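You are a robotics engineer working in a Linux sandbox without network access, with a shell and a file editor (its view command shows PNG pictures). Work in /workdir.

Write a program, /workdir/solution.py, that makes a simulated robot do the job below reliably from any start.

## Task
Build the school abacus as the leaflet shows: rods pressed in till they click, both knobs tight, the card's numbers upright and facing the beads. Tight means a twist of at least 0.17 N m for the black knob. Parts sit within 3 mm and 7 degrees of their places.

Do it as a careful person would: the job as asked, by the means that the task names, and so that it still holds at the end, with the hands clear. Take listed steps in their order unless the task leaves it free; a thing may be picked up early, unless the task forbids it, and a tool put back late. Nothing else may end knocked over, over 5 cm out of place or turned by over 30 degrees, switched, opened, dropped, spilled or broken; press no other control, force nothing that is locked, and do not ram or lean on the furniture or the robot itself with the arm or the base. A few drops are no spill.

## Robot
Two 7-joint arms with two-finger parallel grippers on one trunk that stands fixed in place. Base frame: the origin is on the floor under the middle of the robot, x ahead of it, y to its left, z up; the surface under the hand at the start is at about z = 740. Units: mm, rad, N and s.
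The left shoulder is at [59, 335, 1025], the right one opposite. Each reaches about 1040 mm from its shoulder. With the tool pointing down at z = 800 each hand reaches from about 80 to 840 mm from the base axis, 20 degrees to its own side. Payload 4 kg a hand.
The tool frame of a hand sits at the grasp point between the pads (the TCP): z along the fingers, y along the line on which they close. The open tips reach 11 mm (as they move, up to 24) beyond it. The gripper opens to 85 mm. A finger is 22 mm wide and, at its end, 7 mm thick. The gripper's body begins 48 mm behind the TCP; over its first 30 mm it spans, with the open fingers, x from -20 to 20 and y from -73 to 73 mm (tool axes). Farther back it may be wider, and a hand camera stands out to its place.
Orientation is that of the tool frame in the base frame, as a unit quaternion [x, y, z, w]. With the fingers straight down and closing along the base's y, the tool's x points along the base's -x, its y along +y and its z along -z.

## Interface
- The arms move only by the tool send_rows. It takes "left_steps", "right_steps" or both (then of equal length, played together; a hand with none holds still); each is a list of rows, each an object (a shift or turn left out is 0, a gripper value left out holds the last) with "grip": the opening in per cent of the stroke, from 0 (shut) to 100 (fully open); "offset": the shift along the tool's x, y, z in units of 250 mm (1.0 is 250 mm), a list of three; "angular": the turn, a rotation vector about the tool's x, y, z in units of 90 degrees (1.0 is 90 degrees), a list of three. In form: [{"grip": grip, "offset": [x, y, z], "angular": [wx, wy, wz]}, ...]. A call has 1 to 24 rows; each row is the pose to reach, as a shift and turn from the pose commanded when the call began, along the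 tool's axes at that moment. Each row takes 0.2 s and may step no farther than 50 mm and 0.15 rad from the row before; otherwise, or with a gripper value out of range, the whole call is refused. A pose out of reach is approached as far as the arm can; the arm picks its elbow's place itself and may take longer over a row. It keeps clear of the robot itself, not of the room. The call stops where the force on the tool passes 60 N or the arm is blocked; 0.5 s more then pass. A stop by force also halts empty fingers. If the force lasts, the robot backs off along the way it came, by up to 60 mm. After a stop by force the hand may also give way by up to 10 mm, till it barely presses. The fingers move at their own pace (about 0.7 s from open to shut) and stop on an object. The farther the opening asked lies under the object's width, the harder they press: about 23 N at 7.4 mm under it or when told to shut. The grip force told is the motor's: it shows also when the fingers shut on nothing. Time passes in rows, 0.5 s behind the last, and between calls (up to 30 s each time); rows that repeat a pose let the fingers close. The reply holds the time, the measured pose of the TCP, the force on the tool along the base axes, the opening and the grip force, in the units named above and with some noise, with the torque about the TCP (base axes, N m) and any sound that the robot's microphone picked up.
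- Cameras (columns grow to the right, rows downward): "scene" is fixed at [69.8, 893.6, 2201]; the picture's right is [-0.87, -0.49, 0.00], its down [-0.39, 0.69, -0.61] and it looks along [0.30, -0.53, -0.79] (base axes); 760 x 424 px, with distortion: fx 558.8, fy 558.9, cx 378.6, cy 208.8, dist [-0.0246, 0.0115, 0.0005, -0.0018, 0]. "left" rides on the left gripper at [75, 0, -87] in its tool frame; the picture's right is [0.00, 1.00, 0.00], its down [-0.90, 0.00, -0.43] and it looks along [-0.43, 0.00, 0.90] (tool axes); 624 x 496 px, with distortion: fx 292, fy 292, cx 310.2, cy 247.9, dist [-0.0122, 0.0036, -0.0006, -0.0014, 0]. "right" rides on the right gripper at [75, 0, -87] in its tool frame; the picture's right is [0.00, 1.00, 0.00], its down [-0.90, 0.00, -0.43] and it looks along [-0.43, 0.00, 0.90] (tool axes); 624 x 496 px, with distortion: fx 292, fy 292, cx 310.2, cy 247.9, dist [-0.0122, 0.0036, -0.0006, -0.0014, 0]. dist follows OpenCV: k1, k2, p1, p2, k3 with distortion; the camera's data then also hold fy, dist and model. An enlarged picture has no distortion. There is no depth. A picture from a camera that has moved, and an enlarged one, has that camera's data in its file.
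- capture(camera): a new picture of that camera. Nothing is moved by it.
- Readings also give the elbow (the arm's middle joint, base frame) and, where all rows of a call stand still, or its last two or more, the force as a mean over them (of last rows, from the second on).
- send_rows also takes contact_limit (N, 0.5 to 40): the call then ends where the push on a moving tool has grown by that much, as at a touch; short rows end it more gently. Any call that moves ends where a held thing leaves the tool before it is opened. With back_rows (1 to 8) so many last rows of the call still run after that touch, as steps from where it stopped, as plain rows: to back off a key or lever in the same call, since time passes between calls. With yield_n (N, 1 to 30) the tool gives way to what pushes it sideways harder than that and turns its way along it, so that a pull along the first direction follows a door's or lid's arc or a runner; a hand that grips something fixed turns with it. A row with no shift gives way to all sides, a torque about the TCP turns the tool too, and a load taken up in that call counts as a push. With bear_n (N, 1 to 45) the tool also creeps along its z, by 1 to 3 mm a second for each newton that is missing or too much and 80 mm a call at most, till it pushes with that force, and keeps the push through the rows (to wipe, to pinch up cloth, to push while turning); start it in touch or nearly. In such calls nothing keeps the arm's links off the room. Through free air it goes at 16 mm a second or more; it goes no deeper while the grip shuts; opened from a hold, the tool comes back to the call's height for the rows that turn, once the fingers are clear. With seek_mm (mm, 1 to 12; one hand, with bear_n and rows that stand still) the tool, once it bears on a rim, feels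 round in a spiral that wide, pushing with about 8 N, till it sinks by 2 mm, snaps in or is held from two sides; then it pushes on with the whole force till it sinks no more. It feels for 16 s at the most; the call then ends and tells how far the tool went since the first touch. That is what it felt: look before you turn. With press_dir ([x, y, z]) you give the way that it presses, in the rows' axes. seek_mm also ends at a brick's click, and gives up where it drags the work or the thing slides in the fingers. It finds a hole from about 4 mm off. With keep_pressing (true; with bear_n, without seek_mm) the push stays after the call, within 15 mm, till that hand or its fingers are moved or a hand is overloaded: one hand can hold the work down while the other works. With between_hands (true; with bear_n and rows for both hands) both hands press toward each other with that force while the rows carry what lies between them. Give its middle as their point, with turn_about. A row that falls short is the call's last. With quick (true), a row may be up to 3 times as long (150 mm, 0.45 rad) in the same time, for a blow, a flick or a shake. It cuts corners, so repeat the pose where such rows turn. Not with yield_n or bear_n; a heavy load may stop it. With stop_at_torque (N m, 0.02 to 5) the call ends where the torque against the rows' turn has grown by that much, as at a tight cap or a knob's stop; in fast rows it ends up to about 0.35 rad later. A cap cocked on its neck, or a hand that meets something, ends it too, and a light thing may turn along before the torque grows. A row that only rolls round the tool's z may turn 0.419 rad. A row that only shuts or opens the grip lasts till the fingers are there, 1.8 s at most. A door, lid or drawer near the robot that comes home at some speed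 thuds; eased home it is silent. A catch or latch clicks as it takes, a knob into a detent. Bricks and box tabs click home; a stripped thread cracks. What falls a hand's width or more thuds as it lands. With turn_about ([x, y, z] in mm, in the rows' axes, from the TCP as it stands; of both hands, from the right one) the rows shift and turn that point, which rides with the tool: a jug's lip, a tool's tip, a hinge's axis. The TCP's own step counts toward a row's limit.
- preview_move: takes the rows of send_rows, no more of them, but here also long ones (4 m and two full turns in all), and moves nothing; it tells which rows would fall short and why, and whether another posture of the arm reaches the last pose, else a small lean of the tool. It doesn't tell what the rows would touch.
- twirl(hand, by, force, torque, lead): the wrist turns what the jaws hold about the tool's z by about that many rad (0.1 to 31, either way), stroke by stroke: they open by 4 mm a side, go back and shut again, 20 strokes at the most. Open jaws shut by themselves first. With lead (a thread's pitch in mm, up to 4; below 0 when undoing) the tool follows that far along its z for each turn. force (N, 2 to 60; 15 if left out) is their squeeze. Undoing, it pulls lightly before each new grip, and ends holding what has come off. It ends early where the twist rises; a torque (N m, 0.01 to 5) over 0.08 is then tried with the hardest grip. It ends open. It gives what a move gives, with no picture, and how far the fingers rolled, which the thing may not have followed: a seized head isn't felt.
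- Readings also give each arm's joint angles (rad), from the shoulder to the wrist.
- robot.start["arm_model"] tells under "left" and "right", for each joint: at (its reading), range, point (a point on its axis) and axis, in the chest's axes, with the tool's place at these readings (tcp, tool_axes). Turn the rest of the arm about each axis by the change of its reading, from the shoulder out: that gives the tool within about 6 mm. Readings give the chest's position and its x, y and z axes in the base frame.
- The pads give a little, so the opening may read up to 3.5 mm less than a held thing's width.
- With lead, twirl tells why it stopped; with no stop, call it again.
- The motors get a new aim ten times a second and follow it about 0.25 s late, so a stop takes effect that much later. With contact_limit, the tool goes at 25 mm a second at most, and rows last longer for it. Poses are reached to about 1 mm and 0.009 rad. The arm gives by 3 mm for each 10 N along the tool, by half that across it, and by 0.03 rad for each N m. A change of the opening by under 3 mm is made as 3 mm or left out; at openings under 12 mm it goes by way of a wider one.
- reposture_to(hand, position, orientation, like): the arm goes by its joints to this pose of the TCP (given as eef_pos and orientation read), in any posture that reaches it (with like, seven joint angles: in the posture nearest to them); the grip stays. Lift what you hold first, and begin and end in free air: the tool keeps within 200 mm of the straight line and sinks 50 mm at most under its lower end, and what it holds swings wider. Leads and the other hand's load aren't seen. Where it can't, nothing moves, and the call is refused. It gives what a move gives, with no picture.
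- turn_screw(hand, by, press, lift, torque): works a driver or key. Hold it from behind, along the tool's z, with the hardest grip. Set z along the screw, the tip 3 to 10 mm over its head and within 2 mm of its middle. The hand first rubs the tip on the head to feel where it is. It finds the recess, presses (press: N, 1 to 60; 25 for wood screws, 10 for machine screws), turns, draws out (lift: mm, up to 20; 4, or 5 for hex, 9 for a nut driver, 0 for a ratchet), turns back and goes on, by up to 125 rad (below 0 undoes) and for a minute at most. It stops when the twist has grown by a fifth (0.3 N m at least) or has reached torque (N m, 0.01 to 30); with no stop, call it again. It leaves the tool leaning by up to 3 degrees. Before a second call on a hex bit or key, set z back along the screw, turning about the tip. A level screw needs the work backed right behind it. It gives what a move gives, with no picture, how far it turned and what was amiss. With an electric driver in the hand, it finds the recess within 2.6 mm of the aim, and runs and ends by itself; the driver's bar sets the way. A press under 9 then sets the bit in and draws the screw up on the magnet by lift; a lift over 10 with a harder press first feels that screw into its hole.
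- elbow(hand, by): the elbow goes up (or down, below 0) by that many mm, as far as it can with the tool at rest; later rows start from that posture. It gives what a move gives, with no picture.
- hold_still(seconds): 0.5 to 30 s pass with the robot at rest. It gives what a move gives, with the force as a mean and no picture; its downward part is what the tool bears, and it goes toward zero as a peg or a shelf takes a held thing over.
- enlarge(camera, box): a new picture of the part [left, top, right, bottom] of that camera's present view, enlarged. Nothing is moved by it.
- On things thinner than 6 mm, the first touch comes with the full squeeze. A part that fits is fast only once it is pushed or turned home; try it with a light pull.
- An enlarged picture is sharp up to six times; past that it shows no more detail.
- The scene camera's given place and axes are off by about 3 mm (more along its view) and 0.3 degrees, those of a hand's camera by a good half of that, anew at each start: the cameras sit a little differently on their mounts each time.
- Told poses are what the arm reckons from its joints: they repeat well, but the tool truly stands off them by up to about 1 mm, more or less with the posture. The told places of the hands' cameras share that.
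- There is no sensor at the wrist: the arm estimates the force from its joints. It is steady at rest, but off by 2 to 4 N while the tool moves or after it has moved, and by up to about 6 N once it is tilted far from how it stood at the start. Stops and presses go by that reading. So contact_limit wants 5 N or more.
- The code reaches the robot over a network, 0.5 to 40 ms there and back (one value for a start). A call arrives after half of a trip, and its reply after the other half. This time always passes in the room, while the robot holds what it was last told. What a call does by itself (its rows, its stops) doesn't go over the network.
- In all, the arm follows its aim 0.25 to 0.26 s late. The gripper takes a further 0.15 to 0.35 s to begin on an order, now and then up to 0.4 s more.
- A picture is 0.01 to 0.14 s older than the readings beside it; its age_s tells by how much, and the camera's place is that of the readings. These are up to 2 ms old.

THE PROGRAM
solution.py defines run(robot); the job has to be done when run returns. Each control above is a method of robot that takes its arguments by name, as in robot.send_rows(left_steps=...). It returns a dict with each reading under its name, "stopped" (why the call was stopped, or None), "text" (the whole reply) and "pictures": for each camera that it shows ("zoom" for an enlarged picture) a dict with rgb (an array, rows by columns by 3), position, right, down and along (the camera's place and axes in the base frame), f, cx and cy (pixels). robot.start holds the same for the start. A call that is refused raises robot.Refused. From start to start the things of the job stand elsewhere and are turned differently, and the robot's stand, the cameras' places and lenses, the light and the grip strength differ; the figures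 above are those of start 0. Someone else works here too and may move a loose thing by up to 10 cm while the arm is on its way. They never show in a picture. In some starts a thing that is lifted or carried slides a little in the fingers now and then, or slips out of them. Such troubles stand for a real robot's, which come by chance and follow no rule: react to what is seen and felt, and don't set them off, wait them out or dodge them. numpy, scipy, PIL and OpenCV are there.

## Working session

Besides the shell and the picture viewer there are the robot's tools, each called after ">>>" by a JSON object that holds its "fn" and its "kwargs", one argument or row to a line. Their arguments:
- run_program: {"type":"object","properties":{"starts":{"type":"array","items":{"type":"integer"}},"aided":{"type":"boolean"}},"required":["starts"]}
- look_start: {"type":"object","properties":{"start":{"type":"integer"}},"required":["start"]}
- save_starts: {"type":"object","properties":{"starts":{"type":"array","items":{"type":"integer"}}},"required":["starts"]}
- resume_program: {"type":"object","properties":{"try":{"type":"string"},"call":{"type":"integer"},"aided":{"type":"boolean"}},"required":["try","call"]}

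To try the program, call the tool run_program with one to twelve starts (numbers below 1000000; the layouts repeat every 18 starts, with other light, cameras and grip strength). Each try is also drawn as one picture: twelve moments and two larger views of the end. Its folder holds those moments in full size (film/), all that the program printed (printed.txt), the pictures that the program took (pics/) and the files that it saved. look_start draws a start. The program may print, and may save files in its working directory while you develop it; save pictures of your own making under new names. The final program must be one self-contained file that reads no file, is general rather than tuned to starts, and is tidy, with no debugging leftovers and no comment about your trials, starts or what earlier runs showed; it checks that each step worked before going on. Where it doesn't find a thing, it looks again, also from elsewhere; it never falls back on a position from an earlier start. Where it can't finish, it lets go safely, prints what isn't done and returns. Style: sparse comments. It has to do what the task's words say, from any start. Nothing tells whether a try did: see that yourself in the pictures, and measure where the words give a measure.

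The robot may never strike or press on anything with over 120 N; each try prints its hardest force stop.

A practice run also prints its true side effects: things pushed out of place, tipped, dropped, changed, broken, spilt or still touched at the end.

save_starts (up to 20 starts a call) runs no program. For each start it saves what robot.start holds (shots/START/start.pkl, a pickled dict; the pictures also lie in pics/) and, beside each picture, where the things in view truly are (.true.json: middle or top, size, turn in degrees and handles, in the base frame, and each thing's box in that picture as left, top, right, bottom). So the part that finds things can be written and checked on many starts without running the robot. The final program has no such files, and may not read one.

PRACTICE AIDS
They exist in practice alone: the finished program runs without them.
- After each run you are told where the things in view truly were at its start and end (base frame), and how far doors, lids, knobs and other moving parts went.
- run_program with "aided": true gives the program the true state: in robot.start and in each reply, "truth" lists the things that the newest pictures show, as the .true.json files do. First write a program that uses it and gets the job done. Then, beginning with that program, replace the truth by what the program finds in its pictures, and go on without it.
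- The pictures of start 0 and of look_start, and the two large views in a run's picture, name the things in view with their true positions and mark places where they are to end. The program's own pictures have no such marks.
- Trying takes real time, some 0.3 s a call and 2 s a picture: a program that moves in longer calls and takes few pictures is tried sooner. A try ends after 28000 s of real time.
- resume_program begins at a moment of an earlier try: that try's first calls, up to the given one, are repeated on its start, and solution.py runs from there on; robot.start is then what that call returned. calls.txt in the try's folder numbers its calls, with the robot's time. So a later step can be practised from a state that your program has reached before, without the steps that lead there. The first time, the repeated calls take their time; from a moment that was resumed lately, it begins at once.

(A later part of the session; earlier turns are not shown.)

```bash
cd /workdir; cp final_v28.py solution.py; cat src/a_motion.py src/b_vision.py
```

```text
"""Builds the school abacus in the leaflet's order: rods, beads, top rail, knobs, number card."""
import math
import re
from collections import namedtuple
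from functools import lru_cache
from itertools import product

import cv2
import numpy as np
from scipy.ndimage import maximum_filter1d
from scipy.optimize import least_squares
from scipy.spatial.transform import Rotation

UP = np.array([0.0, 0.0, 1.0])
DEG = math.pi / 180

# Robot
WRIST_BACK, REACH = 309.5, 712.0
STROKE = 85.0
CLEAR_OF_FINGERS = 0.12

# yaw: the bearing of the camera's side of the tool; lean > 0 tips the fingers toward that side.
Pose = namedtuple("Pose", "p yaw lean")


class Trouble(Exception):
    """A step did not come off."""


class Missed(Trouble):
    """The fingers did not find the part."""


class Dropped(Trouble):
    """The part has left the fingers."""


def vec(*values):
    return np.array(values, float)


def unit(v):
    return v / np.linalg.norm(v, axis=-1, keepdims=True)


def wrap(angle):
    return (angle + math.pi) % math.tau - math.pi


def heading(yaw):
    return vec(math.cos(yaw), math.sin(yaw), 0)


def circle(count):
    angles = np.arange(count) * math.tau / count
    return np.column_stack([np.cos(angles), np.sin(angles), np.zeros(count)])


def tool_axes(yaw, lean):
    ahead = heading(yaw)
    x = math.cos(lean) * ahead + math.sin(lean) * UP
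    z = math.sin(lean) * ahead - math.cos(lean) * UP
    return np.column_stack([x, np.cross(z, x), z])


def shifted(pose, shift):
    return pose._replace(p=pose.p + shift)


def holding(p, yaw, lean, hold):
    """The pose at which the point hold of the tool lies at p."""
    return Pose(p - tool_axes(yaw, lean) @ hold, yaw, lean)


def between(first, last, step, turn):
    angle = math.hypot(last.yaw - first.yaw, last.lean - first.lean)
    count = max(1, math.ceil(max(np.linalg.norm(last.p - first.p) / step, angle / turn)))
    return [Pose(*(a + (b - a) * k / count for a, b in zip(first, last))) for k in range(count + 1)]


def tip_reach(gap):
    return float(np.interp(gap, [0, 20, 28, 35, 45, 60, 85], [24, 24, 23.6, 22.8, 21.5, 18.6, 11]))


class Arm:
    """One arm; it keeps track of the commanded pose, from which all rows count."""

    def __init__(self, robot, side):
        self.robot, self.side = robot, side
        self.sign = 1 if side == "left" else -1
        chest = np.array(robot.start["chest position"])
        self.shoulder = chest + robot.start["arm_model"][side]["point"][1]
        self.heard = ""
        self.kit = None
        self.shunned = []
        self.read(robot.start)
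        self.resync()
        picture = robot.start["pictures"][side]
        self.white = white_of(picture)
        self.eye_turn, self.eye_shift = np.eye(3), np.zeros(3)
        self.lens = View(picture, self.white)
        self.eye_at, self.eye_axes = (self.lens.eye - self.p) @ self.axes, self.lens.axes @ self.axes

    def read(self, reply):
        self.reply = reply
        self.p = np.array(reply[self.side + "_eef_pos"], float)
        self.axes = Rotation.from_quat(reply[self.side + "_orientation"]).as_matrix()
        self.force = np.array(reply[self.side + "_contact_force"], float)
        self.gap = reply[self.side + "_finger_gap"]
        self.joints = reply[self.side + "_joint angles"]
        self.fell_short = "out of reach" in reply["text"]
        self.heard += "".join(s for s in reply["text"].splitlines() if s.startswith("heard"))
        return reply

    def resync(self):
        y, z = self.axes[:, 1], self.axes[:, 2]
        yaw = math.atan2(y[0], -y[1])
        # The last joint tells which way round the wrist is wound.
        wound = self.bearing(self.p) - self.sign * self.joints[6]
        self.aim = Pose(self.p.copy(), wound + wrap(yaw - wound), math.atan2(z @ heading(yaw), -z[2]))
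        self.aim_axes = self.axes.copy()
        self.samples = 1

    def bearing(self, p):
        return math.atan2(p[1] - self.shoulder[1], p[0] - self.shoulder[0])

    def strain(self, pose, slack=False):
        """How awkward a pose is for the arm; infinite where it is out of reach."""
        fingers = tool_axes(pose.yaw, pose.lean)[:, 2]
        bearing = self.bearing(pose.p)
        stretch = np.linalg.norm(pose.p - WRIST_BACK * fingers - self.shoulder)
        inward = -self.sign * (pose.yaw - bearing) / DEG
        outward = fingers @ heading(bearing)
        folded = np.interp(stretch, [450, 600, REACH], [0.75, 0.55, 0.25])
        if not (250 < stretch < REACH + 8 * slack and -125 - 10 * slack < inward < 178 + 15 * slack
                and outward > -folded - 0.08 * slack):
            return math.inf
        failures = sum(abs(pose.yaw - other.yaw) + 3 * abs(pose.lean - other.lean) < 0.45
                       and np.linalg.norm(pose.p - other.p) < 50 for other in self.shunned)
        return (max(0, stretch - 670) / 30 + max(0, abs(inward - 20) - 90) / 40
                + 3 * max(0, -outward - 0.15) + 4 * max(0, outward - 0.55) + 5 * failures)

    def effort(self, pose, lift):
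        """The strain of working at a pose and of rising from it."""
        return max(self.strain(pose), self.strain(shifted(pose, lift * UP)))

    def pixels(self, points, pose):
        """Where the points would lie in the picture from a pose, and whether they would all show."""
        sights = ((np.atleast_2d(points) - pose.p) @ tool_axes(pose.yaw, pose.lean) - self.eye_at) @ self.eye_axes.T
        flat = sights[:, :2] / np.maximum(sights[:, 2:], 1.0)
        shown = (np.abs(flat[:, 0]) < 0.95) & (flat[:, 1] > -0.75) & (flat[:, 1] < CLEAR_OF_FINGERS)
        return flat * self.lens.f + self.lens.K[:2, 2], bool(shown.all())

    def look(self, points=None):
        """A picture from the hand, enlarged to the points."""
        if points is None:
            picture = self.robot.capture(camera=self.side)["pictures"][self.side]
        else:
            pixels, _ = self.pixels(points, self.aim)
            size = vec(self.lens.width, self.lens.height)
            low, high = pixels.min(axis=0), pixels.max(axis=0)
            half = size * np.clip(((high - low) / size).max(), 1 / 6, 1) / 2
            middle = np.clip((low + high) / 2, half, size - half)
            box = [int(round(x)) for x in (*(middle - half), *(middle + half))]
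            picture = self.robot.enlarge(camera=self.side, box=box)["pictures"]["zoom"]
        return View(picture, self.white, self.eye_turn, self.eye_shift)

    def row(self, pose, gap=None):
        turn = Rotation.from_matrix(self.aim_axes.T @ tool_axes(pose.yaw, pose.lean)).as_rotvec()
        row = {"offset": (self.aim_axes.T @ (pose.p - self.aim.p) / 250).tolist(),
               "angular": (turn / (90 * DEG)).tolist()}
        if gap is not None:
            row["grip"] = float(np.clip(100 * gap / STROKE, 0, 100))
        return row

    def move(self, *goals, pace=40.0, gap=None, dwell=0, **options):
        """Go through the goals on straight lines; False if the arm was stopped or fell short."""
        path, last = [], self.aim
        for goal in goals:
            path += between(last, goal, pace, 0.125)[1:]
            if goal is not goals[-1]:
                path.append(goal)
            last = goal
        path += [last] * dwell
        while path:
            part, path, begin = path[:24], path[24:], self.aim
            rows = [self.row(pose, gap) for pose in part]
            reply = self.read(self.robot.send_rows(**{self.side + "_steps": rows}, **options))
            if reply["stopped"] or self.fell_short:
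                self.resync()
                return False
            self.aim, self.aim_axes = part[-1], tool_axes(part[-1].yaw, part[-1].lean)
            if np.linalg.norm(self.force) < 5 and np.linalg.norm(self.aim.p - begin.p) > 3:
                self.trim()
        return True

    def trim(self):
        """In free air the measured pose scatters round the commanded one."""
        self.samples = 1 if np.linalg.norm(self.p - self.aim.p) > 2.5 else min(self.samples + 1, 8)
        turn = Rotation.from_matrix(self.axes @ self.aim_axes.T).as_rotvec()
        self.aim = shifted(self.aim, (self.p - self.aim.p) / self.samples)
        self.aim_axes = Rotation.from_rotvec(turn / self.samples).as_matrix() @ self.aim_axes

    def grip(self, gap):
        rows = [{"grip": float(np.clip(100 * gap / STROKE, 0, 100))}]
        self.read(self.robot.send_rows(**{self.side + "_steps": rows}))

    def rise(self, by, **options):
        return self.move(shifted(self.aim, by * UP), **options)

    def lower(self, z, pace=2.0):
        """Sink gently to the height z or till a touch that repeats; the height reached."""
        for _ in range(12):
            before = self.p[2]
            if self.move(shifted(self.aim, (z - self.aim.p[2]) * UP), pace=pace, contact_limit=6) \
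                    or before - self.p[2] < 1.0 or "left the tool" in self.reply["text"]:
                break
            pace = 1.2
        return self.p[2]

    def twirl(self, by, **options):
        """Turn a knob on its thread; the twist that stopped it, or 0."""
        reply = self.read(self.robot.twirl(hand=self.side, by=by, lead=math.copysign(PITCH, by), **options))
        self.resync()
        if "twist at the wrist rose" in reply["text"]:
            return options.get("torque", 0.0)
        slip = re.search(r"at about ([\d.]+) N m", reply["text"])
        return float(slip[1]) if slip else 0.0

    def tangled(self):
        return self.joints[1] < -0.45 or self.joints[5] < 0

    def reposture(self, p):
        """By the joints to p, with the elbow up and the wrist unwound; False if there is no such way."""
        bearing = self.bearing(p)
        orientation = Rotation.from_matrix(tool_axes(bearing, 0.0)).as_quat()
        try:
            self.read(self.robot.reposture_to(hand=self.side, position=p.tolist(), orientation=orientation.tolist(),
                                              like=[-self.sign * bearing, 0.4, 0, 1.5, 0, 1.2, 0]))
        except self.robot.Refused:
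            return False
        self.resync()
        return True


# The kit, in its own frame: origin in the middle of the row of holes on the base's top,
# u toward the card's slot, v toward the red rod, w up.
BASE_TOP = 774.0
TRAY_W, TABLE_W = -22.0, -34.0
COLUMNS = {"red": 72.0, "yellow": 24.0, "green": -24.0, "blue": -72.0}
BEADS = {"red": 3, "yellow": 2, "green": 4, "blue": 2}
TRAY, FAR = ((-132, 148), (-380, 380)), 400
POSTS, POST_W, STUD_W, ROD_W = (-118.0, 118.0), 71.0, 91.0, 78.0
HOLDER, HOLDER_HOLES = (-86.2, -270.4, 4.0), (-70.0, -23.33, 23.33, 70.0)
RAIL_REST, RAIL_HOLES = (-92.0, 0.0, -4.0), (-118.0, -72.0, -24.0, 24.0, 72.0, 118.0)
SLOT_U, SLOT_W = 35.5, -14.0
CARD_REST, CARD_LEAN, CARD_PITCH, FIELDS_W = (89.3, -270.0, TRAY_W), 9.2, 47.5, 112.7
RAIL_W, KNOB_W, ROD_HALF = 81.0, 99.0, 46.0
PITCH, TIGHT = 1.0, 0.17
FLOORS = (TABLE_W, TRAY_W, -10.0, -4.0, 0.0, 4.0)
PEGS = [(u, v) for u in (-95, -25, 45, 115) for v in (205, 268, 331)] + [(-13, -228), (-13, -306)]
LABEL_U, LABEL_W, LABEL_AREA = -22.85, 0.4, 310.0
TINT = {"red": 0.1, "yellow": 0.14, "green": 0.08, "blue": 0.08}
HUE_LEVEL = {"red": 0.46, "yellow": 0.56, "green": 0.2, "blue": 0.2}


# A round part: radius and height of its corners and their rounding; radius and height of a ring on its face.
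Shape = namedtuple("Shape", "corners rounding ring width")
KNOB = Shape(((12.3, 5.2), (9.0, 9.0)), 0.0, (9.0, 8.7), 25.0)
BEAD = Shape(((9.3, 2.5),), 4.5, (5.3, 6.9), 28.0)
LEVEL = math.cos(13 * DEG)

# axis: the way that its top faces; None until it has been seen from close by.
Thing = namedtuple("Thing", "kind p axis")


class Kit(namedtuple("Kit", "origin yaw")):
    @property
    def axes(self):
        return np.column_stack([heading(self.yaw), heading(self.yaw + 90 * DEG), UP])

    def at(self, *local):
        return self.origin + np.array(local[0] if len(local) == 1 else local, float) @ self.axes.T

    def local(self, p):
        return (p - self.origin) @ self.axes


class View:
    """A picture with its camera's geometry; white is the colour that the table has in this camera."""

    def __init__(self, picture, white, turn=np.eye(3), shift=np.zeros(3)):
        self.picture = picture
        told = np.array([picture["right"], picture["down"], picture["along"]], float)
        self.told = Rotation.from_matrix(told).as_matrix()
        self.axes = turn @ self.told
        self.eye = np.array(picture["position"]) + shift @ self.told
        self.f = picture["f"]
        self.K = np.array([[self.f, 0, picture["cx"]], [0, picture.get("fy", self.f), picture["cy"]], [0, 0, 1]])
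        self.dist = np.array(picture.get("dist", np.zeros(5)), float)
        self.rgb = cv2.GaussianBlur((picture["rgb"] / white).astype(np.float32), (0, 0), 0.8)
        self.grey = self.rgb.mean(axis=2)
        self.height, self.width = self.grey.shape

    def project(self, points):
        points = np.asarray(points, float)
        c = (points - self.eye) @ self.axes.T
        x, y = np.moveaxis(c[..., :2] / np.maximum(c[..., 2:], 1.0), -1, 0)
        k1, k2, p1, p2, k3 = self.dist
        r2 = np.minimum(x * x + y * y, 3.0)
        scale = 1 + r2 * (k1 + r2 * (k2 + r2 * k3))
        x, y = (x * scale + 2 * p1 * x * y + p2 * (r2 + 2 * x * x),
                y * scale + p1 * (r2 + 2 * y * y) + 2 * p2 * x * y)
        return np.stack([self.K[0, 0] * x + self.K[0, 2], self.K[1, 1] * y + self.K[1, 2]], axis=-1)

    def sights(self, pixels):
        flat = cv2.undistortPoints(np.asarray(pixels, float).reshape(-1, 1, 2), self.K, self.dist)[:, 0]
        return unit(np.column_stack([flat, np.ones(len(flat))])).reshape(np.shape(pixels)[:-1] + (3,))

    def rays(self, pixels):
        return self.sights(pixels) @ self.axes

    def on_level(self, pixels, z):
        rays = self.rays(pixels)
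        return self.eye + rays * (z - self.eye[2]) / np.minimum(rays[..., 2:], -0.02)

    def shows(self, points, margin=2):
        x, y = np.moveaxis(self.project(points), -1, 0)
        return (x > margin) & (x < self.width - 1 - margin) & (y > margin) & (y < self.height - 1 - margin)

    def sample(self, image, points):
        pixels = self.project(points).astype(np.float32)
        rows = pixels.reshape(-1, pixels.shape[-2], 2)
        values = cv2.remap(image, rows[..., 0], rows[..., 1], cv2.INTER_LINEAR, borderMode=cv2.BORDER_REPLICATE)
        return values.reshape(pixels.shape[:-1] + image.shape[2:])

    def hue(self, colour):
        """Positive where the picture has one of the kit's four colours."""
        r, g, b = np.moveaxis(self.rgb, 2, 0)
        if colour == "red":
            share = (r - np.maximum(g, b)) / (r + 0.04)
        elif colour == "yellow":
            share = np.minimum((np.minimum(r, g) - b) / (g + 0.04), 0.56 + 2 * (g - 0.62 * r) / (r + 0.04))
            share = np.minimum(share, 0.56 + 2 * (r - 0.9 * g) / (g + 0.04))
        elif colour == "green":
            share = (g - np.maximum(r, b)) / (g + 0.06)
        else:
            share = (b - np.maximum(r, g)) / (b + 0.06)
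        return share - HUE_LEVEL[colour]


def white_of(picture):
    """The colour of the table: the brighter part of what lies in front of the hand."""
    rgb = cv2.blur(picture["rgb"], (5, 5))[:285:3, ::3].reshape(-1, 3).astype(float) + 1
    cast = np.median(rgb / rgb.mean(axis=1, keepdims=True), axis=0)
    level = (rgb / cast).min(axis=1)
    bright = level > np.percentile(level, 85)
    return np.median(rgb[bright], axis=0)


def disc(radius):
    return cv2.getStructuringElement(cv2.MORPH_ELLIPSE, (2 * radius + 1,) * 2)


def blobs(mask, least=12):
    contours, _ = cv2.findContours(mask.astype(np.uint8), cv2.RETR_EXTERNAL, cv2.CHAIN_APPROX_NONE)
    return [c[:, 0].astype(float) for c in contours if cv2.contourArea(c) >= least]


def patches(view, colour, z):
    """Middle, area and convexity of each patch of that colour, as if it lay on the level z."""
    found = []
    for contour in blobs(view.hue(colour) > 0):
        if contour.min() < 1 or (contour.max(axis=0) > vec(view.width, view.height) - 2).any():
            continue
        middle = contour.mean(axis=0)
        outline = view.on_level(contour + 0.5 * unit(contour - middle + 1e-6), z)[:, :2].astype(np.float32)
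        m = cv2.moments(outline)
        if m["m00"] > 1:
            hull = cv2.contourArea(cv2.convexHull(outline))
            found.append((vec(m["m10"] / m["m00"], m["m01"] / m["m00"], z), m["m00"], m["m00"] / hull))
    return found


def find_kit(view):
    """The kit's rough place, from the four colour labels on the base."""
    seen = {c: [p for p, area, _ in patches(view, c, BASE_TOP) if 0.4 < area / LABEL_AREA < 1.5] for c in COLUMNS}
    best, best_error = None, 12.0
    for first, last in (("red", "blue"), ("red", "green"), ("yellow", "blue")):
        for a in seen[first]:
            for b in seen[last]:
                yaw = math.atan2(b[0] - a[0], a[1] - b[1])
                kit = Kit(np.zeros(3), yaw)
                kit = Kit((a + b) / 2 - kit.at(LABEL_U, (COLUMNS[first] + COLUMNS[last]) / 2, 0), yaw)
                error = sum(min([8.0] + [np.linalg.norm(p - kit.at(LABEL_U, v, 0)) for p in seen[c]])
                            for c, v in COLUMNS.items())
                if error < best_error and abs(yaw) < 60 * DEG:
                    best, best_error = kit, error
    return best


def top_view(view, kit, step):
    """A grid over the table, and which of its points show clear of the fingers."""
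    grid = kit.at(np.stack(np.meshgrid(np.arange(-240, FAR, step), np.arange(-640, 640, step), [TRAY_W + 2],
                                       indexing="ij"), axis=-1)[:, :, 0])
    sights = (grid - view.eye) @ view.axes.T
    return grid, view.shows(grid) & (sights[..., 1] < CLEAR_OF_FINGERS * sights[..., 2])


def spot_things(view, kit):
    """Kind and rough middle of each bead and knob in a wide picture."""
    grid, shown = top_view(view, kit, 2)
    bright = np.where(shown, view.sample(view.rgb.max(axis=2), grid), 0).astype(np.float32)
    near, far = (cv2.morphologyEx(bright, cv2.MORPH_CLOSE, disc(radius)) for radius in (3, 11))
    masks = {colour: view.sample(view.hue(colour), grid) > 0 for colour in COLUMNS}
    masks["knob"] = (near < 0.58 * far) & (near < 0.5) & (view.sample(np.ptp(view.rgb, axis=2), grid) < 0.06)
    whole = cv2.erode(shown.astype(np.uint8), disc(6))
    found = []
    for kind, mask in masks.items():
        mask = cv2.morphologyEx((mask & shown).astype(np.uint8), cv2.MORPH_CLOSE, disc(3))
        depth = 2 * cv2.distanceTransform(mask, cv2.DIST_L2, 5)
        smooth = cv2.GaussianBlur(depth, (0, 0), 1.5)
        # A bead on its edge shows as a narrow strip.
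        while smooth.max() > (5 if kind == "knob" else 3):
            cell = np.unravel_index(smooth.argmax(), smooth.shape)
            u = kit.local(grid[cell])[0]
            if (5 if u < 240 else 7.5) < depth[cell] < 21 and whole[cell] and (u < 205 or smooth[cell] > 5):
                found.append(Thing(kind, grid[cell], None))
            cv2.circle(smooth, (int(cell[1]), int(cell[0])), 10, 0, -1)
    return found
```

```bash
cd /workdir; cat src/b_vision2.py src/b_vision3.py src/b_vision4.py src/c_room.py
```

```text
def shape_of(kind):
    return KNOB if kind == "knob" else BEAD


def alike(thing, other, within):
    return thing.kind == other.kind and np.linalg.norm((thing.p - other.p)[:2]) < within


def extent(kind, along):
    """How far a part reaches from its middle in a direction; along is that direction's share along its axis."""
    shape, along = shape_of(kind), np.minimum(np.abs(along), 1.0)
    return np.max([r * np.sqrt(1 - along ** 2) + h * along for r, h in shape.corners], axis=0) + shape.rounding


def square_to(direction):
    return np.linalg.svd(direction[None])[2][1:]


def nearest_blob(view, kind, near):
    """Where the line of sight to the part that shows nearest to a point meets that point's level."""
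    plane = square_to(near - view.eye)
    steps = np.arange(-40, 40, 0.5)
    grid = near + steps[:, None, None] * plane[0] + steps[:, None] * plane[1]
    if kind == "knob":
        grey = view.sample(view.grey, grid)
        mask = (grey < 0.6 * np.percentile(grey, 60)) & (view.sample(np.ptp(view.rgb, axis=2), grid) < 0.09)
    else:
        mask = view.sample(view.hue(kind), grid) > 0
    cover = cv2.filter2D((mask & view.shows(grid)).astype(np.float32), -1, disc(26) / disc(26).sum())
    cell = np.unravel_index((cover - np.linalg.norm(grid - near, axis=2) / 120).argmax(), cover.shape)
    return view.on_level(view.project(grid[cell]), near[2]) if cover[cell] > 0.3 else None


def edge_images(view, kind):
    """One image that rises across the part's outline, and one that shows the ring on its face."""
    shade = np.log(view.grey + 0.15)
    if kind == "knob":
        return shade, shade
    # A bead's glossy rim mirrors the table and keeps only a faint tint.
    tint = cv2.blur(view.hue(kind), (3, 3)) + HUE_LEVEL[kind]
    return -0.5 * np.clip(tint / (2 * TINT[kind]), 0, 1), shade


def match(view, images, kind, p, axis, blur):
    """For each guess of a part's middle and axis: how well its outline and its ring lie on edges."""
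    shape = shape_of(kind)
    plane = square_to(p.mean(axis=0) - view.eye)
    normal = circle(32)[:, :2] @ plane
    along = axis @ normal.T
    across = unit(normal - along[..., None] * axis[:, None] + 1e-9)
    corners = np.array(shape.corners)
    corner = corners[(np.stack([np.sqrt(np.abs(1 - along ** 2)), np.abs(along)], axis=-1) @ corners.T).argmax(axis=-1)]
    rim = (p[:, None] + corner[..., :1] * across + shape.rounding * normal
           + corner[..., 1:] * np.sign(along)[..., None] * axis[:, None])
    rise = view.sample(images[0], rim + blur * normal) - view.sample(images[0], rim - blur * normal)
    radius, height = shape.ring
    face = p + height * np.sign((axis * (view.eye - p)).sum(axis=1, keepdims=True)) * axis
    first = unit(np.cross(axis, plane[0] + 0.01 * plane[1]))
    spokes = circle(24)[:, :2] @ np.stack([first, np.cross(axis, first)], axis=1)
    outer, inner = (view.sample(images[1], face[:, None] + (radius + way) * spokes) for way in (blur, -blur))
    ring = np.minimum(np.abs(outer - inner), 0.25).mean(axis=1)
    return np.clip(rise, -0.2, 0.5).mean(axis=1) + (1.0 if kind == "knob" else 0.6) * ring


def bore_shade(view, p, axis):
    """How dark a knob's face is in the middle against the ring round it; 1 if the face is turned away."""
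    if axis @ unit(view.eye - p) < 0.3:
        return 1.0
    plane = square_to(axis)
    face = p + 9 * axis + np.concatenate([[[0, 0]], 1.2 * circle(6)[:, :2]])[:, None] @ plane
    middle = view.sample(view.grey, face + 1.2 * circle(12)[:, :2] @ plane).mean(axis=1)
    ring = np.median(view.sample(view.grey, face + 6 * circle(24)[:, :2] @ plane), axis=1)
    return float(((middle + 0.01) / (ring + 0.01)).min())


def fit_thing(kind, views, near, relief):
    """A bead or knob at rest near a point, from views of several sides; None unless its shape fits."""
    middles = [nearest_blob(view, kind, near) for view in views]
    if any(middle is None for middle in middles):
        return None
    begin = np.mean(middles, axis=0)
    floors = relief.floors(begin) or [relief.kit.origin[2] + TRAY_W]
    images = [edge_images(view, kind) for view in views]
    rng, fits = np.random.default_rng(0), []
    for floor, axis in product(floors, [UP, UP, *unit(circle(6) + UP), *circle(8)[:4]]):
        best, spread = np.tile(np.concatenate([begin[:2], [0], axis]), (15, 1)), vec(2.5, 2.5, 0.6, 0.25, 0.25, 0.25)
        for blur in (2.0, 1.5, 1.1, 0.8, 0.6, 0.5, 0.5, 0.5):
            x = np.concatenate([best, best.repeat(9, axis=0) + spread * rng.standard_normal((135, 6))])
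            axes = unit(x[:, 3:])
            p = np.column_stack([x[:, :2], floor + extent(kind, axes[:, 2]) + x[:, 2]])
            score = np.mean([match(*seen, kind, p, axes, blur) for seen in zip(views, images)], axis=0)
            order = np.argsort(0.008 * x[:, 2] ** 2 - score)
            best, spread = x[order[:15]], 0.7 * spread
        fits.append((score[order[0]] - 0.008 * best[0, 2] ** 2, p[order[0]], axes[order[0]], floor))
    score, p, axis, floor = max(fits, key=lambda fit: fit[0] + 0.02 * (abs(fit[2][2]) > LEVEL))
    if score < 0.2:
        return None
    axis = axis * np.sign(axis[2])
    if kind == "knob":
        above, below = (min(bore_shade(view, p, way) for view in views) for way in (axis, -axis))
        axis = -axis if above < min(below, 0.55) else axis
    if abs(axis[2]) > LEVEL:
        p, axis = vec(p[0], p[1], floor + extent(kind, 1.0)), UP * np.sign(axis[2])
    return Thing(kind, p, axis)


def ring_marks(radius, count=24):
    """Points of a level outline about the origin, and their outward normals."""
    return radius * circle(count), circle(count)


def box_marks(deep, wide, count=8):
    shares = np.linspace(-0.75, 0.75, count)
    points = [(side * deep / 2, s * wide / 2, 0) for side in (-1, 1) for s in shares]
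    points += [(s * deep / 2, side * wide / 2, 0) for side in (-1, 1) for s in shares]
    return np.array(points), np.repeat([(-1.0, 0, 0), (1, 0, 0), (0, -1, 0), (0, 1, 0)], count, axis=0)


def settle(view, image, place, marks, span):
    """Shift a level outline by up to span till the image rises most across it; its middle and the median rise."""
    points, normals = (part @ place.axes.T for part in marks)
    middle, step = place.origin, max(span / 6, 0.3)
    grid = np.array([(a, b, 0) for a in range(-6, 7) for b in range(-6, 7)], float)
    while step > 0.03:
        guesses = middle + step * grid
        reach = max(0.45, step) * normals
        rise = (view.sample(image, guesses[:, None] + points + reach)
                - view.sample(image, guesses[:, None] + points - reach))
        best = np.tanh(2 * rise).mean(axis=1).argmax()
        middle, step = guesses[best], step / 3
    whole = view.shows(middle + points, 3).all()
    return middle, float(np.percentile(rise[best], 25)) if whole else 0.0


def row_place(found, yaw):
    """The frame in which points that were found lie at their places along its v; yaw is kept if one is alone."""
    along, points = (np.array(part) for part in zip(*found))
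    if len(found) > 1:
        way = (along - along.mean()) @ (points - points.mean(axis=0))
        yaw = math.atan2(-way[0], way[1])
    return Kit(points.mean(axis=0) - along.mean() * heading(yaw + 90 * DEG), yaw)


def find_labels(view, kit, span=5.0):
    """The place along the base and the middle of each label that shows whole."""
    found = []
    for colour, v in COLUMNS.items():
        image = -np.clip(view.hue(colour), -0.25, 0.25)
        middle, quality = settle(view, image, Kit(kit.at(LABEL_U, v, LABEL_W), kit.yaw), box_marks(12, 26), span)
        if quality > 0.12:
            found.append((v, middle))
    return found


def fit_eye(views, kit):
    """How the camera truly sits on its mount, from views of the labels from several sides."""
    sights = [[(vec(LABEL_U, v, LABEL_W), unit(view.axes @ (p - view.eye))) for v, p in find_labels(view, kit)]
              for view in views]
    if sum(len(s) >= 2 for s in sights) < 3:
        return None

    def misfit(x):
        turn = Rotation.from_rotvec(x[:3]).as_matrix()
        place = Kit(vec(x[6], x[7], BASE_TOP + x[8]), x[9])
        errors = [x[:3] / (0.15 * DEG), x[3:6] / (1.5, 1.5, 2.5), x[8:9] / 0.6, x[10:] / 0.2]
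        for k, view in enumerate(views):
            eye = view.picture["position"] + x[3:6] @ view.told + x[10 + 3 * k:13 + 3 * k]
            errors += [np.cross(turn @ view.told @ (place.at(label) - eye), sight) / 0.08 for label, sight in sights[k]]
        return np.concatenate(errors)

    guess = np.concatenate([np.zeros(6), kit.origin[:2], [0, kit.yaw], np.zeros(3 * len(views))])
    x = least_squares(misfit, guess, loss="soft_l1", f_scale=2.0, x_scale="jac").x
    return Rotation.from_rotvec(x[:3]).as_matrix(), x[3:6], Kit(vec(x[6], x[7], BASE_TOP + x[8]), x[9])


def find_card(view, near):
    """The middle and the slope of the row of number fields on the card, which is about at near."""
    places, rays = (1.5 - np.arange(4)) * CARD_PITCH, []
    v, w = np.meshgrid(np.arange(-36, 36, 0.25), np.arange(-40, 40, 0.25))
    for colour, place in zip(COLUMNS, places):
        grid = near.at(np.stack([0 * v, v + place, w], axis=-1))
        mask = (view.sample(view.hue(colour), grid) > 0) & view.shows(grid)
        mask = cv2.morphologyEx(mask.astype(np.uint8), cv2.MORPH_CLOSE, disc(8))
        hulls = [cv2.convexHull(c.astype(np.float32)) for c in blobs(mask, 4000)]
        fields = [cv2.moments(h) for h in hulls if 34 * 4 < np.ptp(h[:, 0, 0]) < 52 * 4]
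        if not fields:
            return None
        m = max(fields, key=lambda m: m["m01"] / m["m00"])
        rays.append(unit(near.at(0, place - 36 + m["m10"] / m["m00"] / 4, m["m01"] / m["m00"] / 4 - 40) - view.eye))

    def misfit(x):
        return np.cross(Kit(x[:3], near.yaw).at(np.outer(places, unit(vec(0, 1, x[3])))) - view.eye, rays).ravel()

    fit = least_squares(misfit, [*near.origin, 0.0])
    return (fit.x[:3], fit.x[3]) if np.abs(fit.fun).max() < 1.5 else None


def track(view, thing):
    """Shift a part on its level till it fits the picture; its middle and its score."""
    images, rng = edge_images(view, thing.kind), np.random.default_rng(0)
    best, spread = np.tile(thing.p, (15, 1)), vec(2, 2, 0)
    for blur in (2.0, 1.5, 1.1, 0.8, 0.6, 0.5, 0.5, 0.5):
        p = np.concatenate([best, best.repeat(19, axis=0) + spread * rng.standard_normal((285, 3))])
        score = match(view, images, thing.kind, p, np.tile(thing.axis, (len(p), 1)), blur)
        best, spread = p[np.argsort(-score)[:15]], 0.6 * spread
    return best[0], float(score.max())


def count_beads(view, kit, colour):
    """How many beads sit on a rod: the far side of each one's top shows over those under it."""
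    foot, hue = kit.at(0, COLUMNS[colour], 0), view.hue(colour)
    away = math.atan2(*(foot - view.eye)[1::-1])
    ring = np.array([radius * heading(away + side * turn * DEG)
                     for radius in (7, 8.5, 10) for side in (-1, 1) for turn in (35, 45, 55)])
    shares = [(view.sample(hue, foot + 14 * (k + 1) * UP + ring) > 0).mean() for k in range(BEADS[colour])]
    return next((k for k, share in enumerate(shares) if share < 0.4), len(shares))


def find_holder(view, kit):
    r, _, b = np.moveaxis(view.rgb, 2, 0)
    bare = -2 * np.clip((r - b) / (r + 0.1), 0, 0.3)
    middle, quality = settle(view, bare, Kit(kit.at(HOLDER), kit.yaw), box_marks(31, 170, 14), 6.0)
    return Kit(middle, kit.yaw) if quality > 0.15 else None


def find_rail(view, near):
    """The middle of the rail's top and its turn, from its holes."""
    shade = np.log(view.grey + 0.15)
    holes = [(v, *settle(view, shade, Kit(near.at(0, v, 0), near.yaw), ring_marks(4.1), 6.0)) for v in RAIL_HOLES]
    found = [(v, p) for v, p, quality in holes if quality > 0.2]
    return row_place(found, near.yaw) if len(found) >= 4 else None


def shine(view, near):
    """The blue of a picture, in which steel stands out from wood, smoothed to suit things at that distance."""
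    blur = 0.5 * view.f / np.linalg.norm(near - view.eye)
    return cv2.GaussianBlur(np.log(view.rgb[..., 2] + 0.1), (0, 0), blur)


def match_rod(view, image, p, axis):
    """For each guess of a rod's middle and axis: how well it lies on a bright ridge of its length."""
    stations = np.concatenate([np.linspace(-42, 42, 22), [-52, -49, -46, 46, 49, 52]])
    line, normal = p[:, None] + stations[:, None] * axis[:, None], unit(np.cross(axis, view.eye - p))[:, None]
    across = np.array([view.sample(image, line + way * normal) for way in (-4.2, -2.6, -1, 0, 1, 2.6, 4.2)])
    ridge = np.clip(across[2:5].max(axis=0) - np.maximum(across[1], across[5]), -0.05, 0.2)
    outline = np.clip(across[[0, 6]] - across[[1, 5]], -0.05, 0.15).mean(axis=0)
    tint = np.ptp(view.sample(view.rgb, line), axis=2) / (view.sample(view.grey, line) + 0.05)
    fit = (ridge + outline * (ridge > 0.02)) * np.clip(1.6 - 6 * tint, 0, 1) * view.shows(line)
    return fit[:, :22].mean(axis=1) - 0.3 * np.maximum(fit[:, 22:], 0).mean(axis=1)


def rod_ends(p, axis):
    return p[..., None, :] + vec(-ROD_HALF, ROD_HALF)[:, None] * axis[..., None, :]


def refine_rod(views, ends, spread):
    """From guesses of a rod's two ends to the rod that fits the views best, and its score."""
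    images, rng = [shine(view, ends[0, 0]) for view in views], np.random.default_rng(0)
    for scale in 0.75 ** np.arange(9):
        p, axis = ends.mean(axis=1), unit(ends[:, 1] - ends[:, 0])
        score = np.mean([match_rod(*seen, p, axis) for seen in zip(views, images)], axis=0)
        best = np.argsort(-score)[:20]
        rod, p, axis = Thing("rod", p[best[0]], axis[best[0]]), p[best].repeat(15, 0), axis[best].repeat(15, 0)
        noise = scale * rng.standard_normal((len(p), 2, 4)) * (np.arange(len(p)) % 15 > 0)[:, None, None]
        ends = rod_ends(p + 10 * noise[:, 0, 3:] * axis, axis) + spread * noise[..., :3]
    return rod, float(score.max())


def spot_rods(view, kit):
    """Where a rod may lie in a picture, as if it lay on the tray; the likeliest place first."""
    grid, shown = top_view(view, kit, 1)
    ridges = cv2.morphologyEx(view.sample(shine(view, kit.origin), grid), cv2.MORPH_TOPHAT, disc(3)) > 0.11
    grey = view.sample(np.ptp(view.rgb, axis=2) / (view.grey + 0.05), grid) < 0.2
    lines = cv2.HoughLinesP((ridges & grey & shown).astype(np.uint8), 1, DEG, 20, minLineLength=28, maxLineGap=6)
    found = []
    for x1, y1, x2, y2 in [] if lines is None else lines.reshape(-1, 4):
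        ends = grid[[y1, y2], [x1, x2]]
        offsets = [(ends.mean(axis=0) - rod.p, rod.axis) for rod, _ in found]
        if not any(abs(far @ axis) < ROD_HALF and np.linalg.norm(np.cross(far, axis)) < 4 for far, axis in offsets):
            found.append(refine_rod([view], ends[None], vec(1.2, 1.2, 0)))
    return [rod for rod, score in sorted(found, key=lambda fit: -fit[1]) if score > 0.05 and kit.local(rod.p)[0] < 135]


def fit_rod(views, relief):
    """The rod that shows in all these close views; None unless its shape fits."""
    fits, heights = [], relief.kit.origin[2] + np.concatenate([np.arange(-32, 12, 2), np.arange(12, 70, 3)])
    for view in views:
        for rod in spot_rods(view, relief.kit)[:2]:
            pixels = view.project(rod_ends(rod.p, rod.axis))
            ends = np.array([view.on_level(pixels, z) for z in heights])
            fits.append(refine_rod(views, np.array(list(product(ends[:22, 0], ends[:, 1]))
                                                   + list(product(ends[22:, 0], ends[:22, 1]))), 1.0))
    rod, score = max(fits, key=lambda fit: fit[1], default=(None, 0))
    if score < 0.14 or abs(rod.axis[2]) > 0.9:
        return None
    # The shine lies over the rod's middle.
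    rod = rod._replace(p=rod.p - 2.4 * UP)
    floors = [floor for floor in relief.floors(rod.p) if abs(rod.p[2] - floor - 3) < 4 and abs(rod.axis[2]) < 0.075]
    return Thing("rod", vec(*rod.p[:2], max(floors) + 3), unit(rod.axis * (1, 1, 0))) if floors else rod


def box_points(x, y, z, step):
    grid = np.stack(np.meshgrid(*(np.linspace(a, b, math.ceil((b - a) / step) + 1) for a, b in (x, y, z))), axis=-1)
    grid = grid.reshape(-1, 3)
    return grid[((grid == grid.min(axis=0)) | (grid == grid.max(axis=0))).any(axis=1)]


@lru_cache(maxsize=None)
def hand_points(*gaps):
    """The hand's skin in the tool's frame, with the fingers at each of these openings."""
    half = [box_points((-21, 21), (0, 48), (-100, -47), 7),
            box_points((-12, 12), (48, 72), (-100, -62), 7),
            box_points((-56, -30), (0, 21), (-126, -79), 7),
            box_points((30, 104), (0, 24), (-168, -81), 7)]
    ring = np.linspace(-90, 90, 21) * DEG
    half += [np.column_stack([46 * np.sin(ring), 46 * np.cos(ring), np.full(21, z)]) for z in range(-250, -90, 15)]
    for gap in gaps:
        inner, tip = gap / 2, tip_reach(gap)
        half += [box_points((-11, 11), (inner, inner + 7.5), (tip - 8, tip), 3),
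                 box_points((-11, 11), (inner, inner + 13.5), (tip - 42, tip - 6.5), 4),
                 box_points((-14, 14), (inner + 6, inner + 33), (tip - 60, tip - 41), 5),
                 box_points((-20, 20), (inner, inner + 22), (-50, tip - 58), 5)]
        half += [box_points((-9, 9), (y - 8, y), (z - 4, z), 5)
                 for y, z in np.linspace((inner + 33, tip - 44), (70, -62), 8)]
    half = np.concatenate(half)
    return np.concatenate([half, half * (1, -1, 1)])


class Relief:
    """The height of everything on the table, on a millimetre grid in the kit's frame."""
    LOW, SIZE = vec(-320, -700), (760, 1400)

    def __init__(self, kit, blocks, discs, open_to):
        self.kit, self.grown = kit, {}
        # Behind the tray stands the leaflet, leaning back.
        behind = np.clip(np.arange(self.SIZE[0]) + self.LOW[0] - open_to, 0, 130)
        self.top = np.repeat((TABLE_W + 2.1 * behind)[:, None], self.SIZE[1], axis=1).astype(np.float32)
        shapes = [(np.array(list(product(u, v)))[[0, 1, 3, 2]], w) for u, v, w in blocks]
        shapes += [(vec(u, v) + radius * circle(16)[:, :2], w) for u, v, radius, w in discs]
        for outline, w in sorted(shapes, key=lambda shape: shape[1]):
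            cv2.fillConvexPoly(self.top, np.round((outline - self.LOW)[:, ::-1]).astype(np.int32), float(w))

    def height(self, points, margin=0):
        if margin not in self.grown:
            self.grown[margin] = (cv2.dilate if margin > 0 else cv2.erode)(self.top, disc(abs(margin)))
        cells = np.round(self.kit.local(points)[..., :2] - self.LOW).astype(int)
        cells = np.clip(cells, 0, np.array(self.SIZE) - 1)
        return self.kit.origin[2] + self.grown[margin][cells[..., 0], cells[..., 1]]

    def floors(self, p):
        """The heights on which a part near p may lie."""
        around = self.height(p + 7 * circle(12)) - self.kit.origin[2]
        return [self.kit.origin[2] + w for w in FLOORS if (np.abs(around - w) < 0.01).any()]

    def room(self, pose, skin, margin):
        """How far the hand could sink from a pose, keeping that margin at its sides."""
        points = pose.p + skin @ tool_axes(pose.yaw, pose.lean).T
        return float((points[:, 2] - self.height(points, margin)).min())

    def sees(self, eye, points, margin=1):
        """The share of the points that nothing hides."""
        steps = np.arange(4.0, 200.0, 2.0)[:, None, None]
        lines = points + steps * unit(eye - points)
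        return float((lines[..., 2] > self.height(lines, margin)).all(axis=0).mean())
```

```bash
cd /workdir; cat src/d_bench.py
```

```text
NEAR_SURVEY = [(-160, 200), (60, 200), (60, -200), (-160, -200)]
ROD_SURVEY = [(-62, -250), (-62, 30), (-190, 0), (-190, -300), (-120, 300), (-120, -480)]
WIDE_SURVEY = [(-60, -380), (150, -300), (120, 0), (-200, 0), (150, 300), (-60, 400)]


class Bench:
    """What is known of the table, and how to move and look over it."""

    def __init__(self, robot):
        self.robot = robot
        self.left, self.right = self.arms = Arm(robot, "left"), Arm(robot, "right")
        self.kit = self.tray_yaw = None
        self.loose, self.phantoms, self.surveyed = [], [], False
        self.rods, self.spare_rods = set(), HOLDER_HOLES
        self.stacks = dict.fromkeys(COLUMNS, 0)
        self.rail_on, self.card = False, "at rest"
        self.knobs = set()
        self.parked = set()
        self.oriented = set()

    def relief(self, about=None, skip=None):
        kit = self.kit if self.tray_yaw is None else Kit(self.kit.origin, self.tray_yaw)
        blocks = [(*TRAY, TRAY_W), ((-39, 55), (-142, 142), -10), ((-32, 48), (-135, 135), 0),
                  ((-102, -70), (-356, -185), 4), ((78, 102), (-341, -199), -10)]
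        blocks += [((-104, -81), (v - 5, v + 5), -14) for v in (-48, 48)]
        discs = [(u, v, 3, -14) for u, v in PEGS]
        discs += [(0, v, radius, w) for v in POSTS for radius, w in ((10, POST_W), (6, STUD_W))]
        discs += [(HOLDER[0] + 1, HOLDER[1] + v, 6, 70) for v in self.spare_rods]
        discs += [(0, COLUMNS[colour], 5, ROD_W) for colour in self.rods]
        discs += [(0, COLUMNS[colour], 15, 14 * count) for colour, count in self.stacks.items() if count]
        discs += [(0, v, 13, STUD_W + 14) for v in self.knobs]
        blocks += [((-11, 11), (-132, 132), RAIL_W) if self.rail_on else ((-104, -81), (-133, 133), -4)]
        blocks += {"at rest": [((85, 104), (-368, -172), 104)], "in hand": [],
                   "fitted": [((22, 50), (-97, 97), 112)]}[self.card]
        for thing in self.loose:
            if skip is None or not alike(thing, skip, 14):
                u, v, w = kit.local(thing.p)
                discs.append((u, v, 15, w + 12) if thing.axis is not None else (u, v, 18, -2))
        return Relief(kit, blocks, discs, 175 if about is None else max(175, kit.local(about)[0] + 20))

    def park(self, arm):
        if arm not in self.parked:
            self.route(arm, Pose(arm.shoulder + vec(320, arm.sign * 190, 25), -arm.sign * 60 * DEG, 0.0))
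            self.parked.add(arm)

    def use(self, arm):
        """Clear the table of the other arm, and go by this arm's reckoning of the kit's place."""
        self.kit = arm.kit or self.kit
        self.park(self.right if arm is self.left else self.left)
        self.parked.discard(arm)

    def travel(self, arm, goal, **options):
        self.use(arm)
        self.route(arm, goal, **options)

    def route(self, arm, goal, load=None, gap=None, pace=45.0, low=False):
        if load is None and arm.tangled():
            self.untangle(arm)
        for again in (True, False):
            if arm.move(*self.way(arm, goal, load, gap, low), gap=gap, pace=pace):
                return
            if not (arm.fell_short and again):
                break
            if load is None:
                self.untangle(arm)
        arm.shunned += [goal] * arm.fell_short
        raise Trouble("the arm was stopped on its way")

    def untangle(self, arm):
        """Free an empty arm whose wrist or shoulder has tipped over or run to its end."""
        hub = arm.shoulder + 430 * heading(arm.bearing(arm.p))
        hub[2] = self.kit.origin[2] + 280
        arm.rise(np.clip(self.kit.origin[2] + 200 - arm.p[2], 0, None))
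        arm.move(arm.aim._replace(p=hub))
        for p in (hub, arm.shoulder + vec(430, 0, 60)):
            if arm.reposture(p):
                break
        self.oriented.discard(arm)

    def way(self, arm, goal, load, gap, low):
        """Up, over whatever stands between, and down to the goal; nearer the shoulder if need be."""
        relief = self.relief(max(goal.p, arm.aim.p, key=lambda p: self.kit.local(p)[0]))
        skin = hand_points(*{round(arm.gap), round(gap or arm.gap)})
        skin = skin if load is None else np.concatenate([skin, load])
        hub = arm.shoulder + 450 * heading(arm.bearing((arm.aim.p + goal.p) / 2))

        def drawn_in(pose, by):
            way = (hub - pose.p) * (1, 1, 0)
            return shifted(pose, way * min(1, by / (np.linalg.norm(way) + 1e-6)))

        def safe_height(pose):
            lowest = (skin @ tool_axes(pose.yaw, pose.lean)[2]).min()
            return max(pose.p[2] - relief.room(pose, skin, 8) + 8, self.kit.origin[2] + 10 - lowest)

        def step(first, last):
            """Where to change level, so that the way lies as low as it can."""
            poses = between(first, last, 12.0, 0.1)
            heights = maximum_filter1d([safe_height(pose) for pose in poses], 3)
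            before, after = np.maximum.accumulate(heights), np.maximum.accumulate(heights[::-1])[::-1]
            pose = poses[np.argmin(after + np.linspace(0, 1, len(poses)) * (before - after))]
            return pose._replace(p=vec(*pose.p[:2], min(first.p[2], last.p[2])))

        ways = [[arm.aim, step(arm.aim, goal), goal]] if low else []
        ways += [[arm.aim, goal]] + [[arm.aim, drawn_in(arm.aim, by), drawn_in(goal, by), goal] for by in (70, 400)]
        for ends in ways:
            stops = [arm.aim]
            for leg in zip(ends, ends[1:]):
                level = max(safe_height(pose) for pose in between(*leg, 12.0, 0.1))
                stops += [shifted(pose, max(0, level - pose.p[2]) * UP) for pose in leg]
            stops.append(goal)
            if all(arm.strain(pose, slack=True) < math.inf
                   for leg in zip(stops, stops[1:]) for pose in between(*leg, 30.0, 0.2)):
                break
        stops = [b for a, b in zip(stops, stops[1:])
                 if np.linalg.norm(b.p - a.p) + 100 * (abs(b.yaw - a.yaw) + abs(b.lean - a.lean)) > 0.5]
        return stops[:-1] + [goal]

    def viewpoint(self, arm, spots, relief, tilt=22 * DEG, unlike=(), yaws=None, near=170, sides=circle(12)):
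        """A pose from which the spots show, seen from another side than in the poses given as unlike."""
        middle = spots.mean(axis=0)
        taken = [(pose.p + tool_axes(pose.yaw, pose.lean) @ arm.eye_at - middle)[:2] for pose in unlike]
        yaws = yaws or [arm.aim.yaw] + [arm.bearing(middle) + turn * DEG for turn in (-90, -45, 0, 45, 90)]
        options = []
        for distance, side, yaw, lean in product((near, near + 50, near + 110), sides, yaws, (0, 12, 25, 40)):
            eye = middle + distance * (math.sin(tilt) * side + math.cos(tilt) * UP)
            pose = holding(eye, yaw, lean * DEG, arm.eye_at)
            cost = arm.strain(pose) + distance / 60 + abs(yaw - arm.aim.yaw) + np.linalg.norm(pose.p - arm.p) / 300
            cost += (lean / 40) ** 2 + sum(8 * max(0, unit(other) @ side[:2] + 0.45) for other in taken)
            if cost < math.inf and arm.pixels(spots, pose)[1]:
                options.append((cost, pose, eye))
        best, least = None, math.inf
        for cost, pose, eye in sorted(options, key=lambda option: option[0]):
            if cost < least and relief.room(pose, hand_points(round(arm.gap)), 8) > 12:
                cost += 20 * (1 - relief.sees(eye, spots))
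                if cost < least:
                    best, least = pose, cost
        if best is None:
            raise Trouble("there is no place to look from")
        return best

    def look_at(self, arm, spots, frame=None, skip=None, **options):
        pose = self.viewpoint(arm, spots, self.relief(spots.mean(axis=0), skip), **options)
        self.travel(arm, pose)
        return arm.look(spots if frame is None else frame)

    def search(self, arm, spots, find, what, **options):
        """What find makes of a picture of the spots; where it finds nothing, the hand looks from elsewhere."""
        poses = []
        for _ in range(3):
            found = find(self.look_at(arm, spots, unlike=poses, **options))
            if found is not None:
                return found
            poses.append(arm.aim)
            options = {**options, "near": 230}
        raise Trouble(f"{what} is not to be seen")

    def labels(self, margin=0):
        return self.kit.at([(LABEL_U + du, v + dv, 1) for v in COLUMNS.values()
                            for du in (-6 - margin, 4 + margin) for dv in (-13 - margin, 13 + margin)])

    def nearer(self, p):
        return min(self.arms, key=lambda arm: np.linalg.norm(p - arm.shoulder))

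    def look_for_kit(self):
        for y, arm in product((None, 0, 200), self.arms):
            if y is not None:
                arm.move(Pose(vec(440, arm.sign * (200 + y), 1060), arm.aim.yaw, 0.0))
            self.kit = find_kit(arm.look())
            if self.kit is not None:
                return
        raise Trouble("the abacus's base is not to be seen")

    def calibrate(self, arm):
        views, poses = [], []
        for turn in (125, 60, 0, -80):
            yaws = [arm.bearing(self.kit.origin) - arm.sign * (turn + more) * DEG for more in (0, -15, 15, -30, 30)]
            views.append(self.look_at(arm, self.labels(), self.labels(10), yaws=yaws, unlike=poses[-1:],
                                      near=190, tilt=16 * DEG))
            poses.append(arm.aim)
            if len(views) == 1:
                self.kit = find_kit(views[0]) or self.kit
        fit = fit_eye(views, self.kit)
        if fit is None:
            raise Trouble("the base's labels are not to be seen")
        arm.eye_turn, arm.eye_shift, arm.kit = fit
        self.kit = arm.kit
        self.oriented.add(arm)

    def orient(self, arm):
        """Find the base anew, for it has play in its frame."""
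        def find(view):
            found = find_labels(view, self.kit)
            return row_place(found, self.kit.yaw) if len(found) >= 3 else None

        self.use(arm)
        row = self.search(arm, self.labels(), find, "the base", frame=self.labels(8), near=190, tilt=18 * DEG)
        self.kit = arm.kit = Kit(row.at(-LABEL_U, 0, -LABEL_W), row.yaw)
        self.oriented.add(arm)

    def overlook(self, u, v):
        """Aim a camera at that place from high above; the arm that has it."""
        place = self.kit.at(u, v, 0)
        # Close to the trunk the hand stays farther out, or the elbow would swing over the shoulder.
        back = np.interp(place[0], [380, 500], [18, 0]) * DEG
        eye, arm = self.kit.at(u + 350 * math.tan(back), v, 350), self.nearer(place)
        pose = holding(eye, self.kit.yaw, 25 * DEG - back, arm.eye_at)
        while arm.strain(pose) == math.inf and pose.p[0] > 300:
            pose = shifted(pose, -20 * heading(arm.bearing(pose.p)))
        self.travel(arm, pose)
        return arm

    def survey(self, u, v):
        view, relief = self.overlook(u, v).look(), self.relief(self.kit.at(FAR, 0, 0))
        for thing in spot_things(view, self.kit):
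            fresh = not any(alike(thing, other, 22) for other in self.loose + self.phantoms)
            if fresh and self.is_loose(thing, view.eye, relief):
                self.loose.append(thing)

    def is_loose(self, thing, eye, relief):
        """False for labels, threaded beads, the print on the card and the leaflet, and the like."""
        sight = unit(eye - thing.p)
        if not relief.sees(eye, (thing.p + 45 * sight / sight[2])[None]):
            return False
        if thing.kind == "knob":
            return self.kit.local(thing.p)[0] < 220
        v, count = COLUMNS[thing.kind], self.stacks[thing.kind]
        fixed = [(LABEL_U, v + side, 0) for side in (-8, 8)] + [(0, v, 14 * k + 7) for k in range(count)]
        return np.linalg.norm(np.cross(self.kit.at(fixed) - eye, sight), axis=1).min() > 14

    def survey_table(self):
        if not self.surveyed:
            self.loose = []
            for u, v in NEAR_SURVEY:
                self.survey(u, v)
            self.surveyed = True

    def known(self, kind):
        """The loose things of a kind; where none is known, the table is searched anew."""
        self.survey_table()
        for place in NEAR_SURVEY + WIDE_SURVEY:
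            if not any(thing.kind == kind for thing in self.loose):
                self.survey(*place)
        things = [thing for thing in self.loose if thing.kind == kind]
        if not things:
            self.phantoms = []
            raise Trouble(f"no {kind} part is to be seen")
        return things

    def forget(self, thing):
        self.loose = [other for other in self.loose if not alike(thing, other, 14)]

    def inspect(self, arm, thing):
        """Look at a thing from close by; None if it is not there."""
        views, poses = [], []
        count, tilt = (3, 30 * DEG) if thing.kind == "knob" else (2, 22 * DEG)
        while len(views) < count:
            views.append(self.look_at(arm, thing.p + 16 * circle(8) + 6 * UP, thing.p + 36 * circle(8),
                                      skip=thing, unlike=poses, tilt=tilt))
            poses.append(arm.aim)
        self.forget(thing)
        seen = fit_thing(thing.kind, views, thing.p, self.relief(thing.p))
        if seen is None:
            self.phantoms.append(thing)
        else:
            self.forget(seen)
            self.loose.append(seen)
        return seen

    def inspect_rod(self, near):
        arm, views, poses = self.nearer(near.p), [], []
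        while len(views) < 3:
            spots = near.p + 8 * UP + np.outer(np.linspace(-50, 50, 9), near.axis)
            views.append(self.look_at(arm, spots, near.p + 80 * circle(8), unlike=poses, near=190, tilt=26 * DEG))
            poses.append(arm.aim)
        return fit_rod(views, self.relief(near.p))

    def find_rod(self):
        """A rod that lies loose; None if none is to be seen."""
        self.survey_table()
        for u, v in ROD_SURVEY:
            view = self.overlook(u, v).look(self.kit.at([(u - 40, v - 200, TRAY_W), (u + 230, v + 200, TRAY_W)]))
            relief = self.relief()
            for near in spot_rods(view, self.kit):
                line = near.p + np.outer(np.linspace(-30, 30, 7), near.axis)
                # The card's edge and the standing rods shine, too.
                if relief.sees(view.eye, view.on_level(view.project(line), self.kit.origin[2] + 16), 4) > 0.5:
                    rod = self.inspect_rod(near)
                    if rod is not None:
                        return rod
        return None
```

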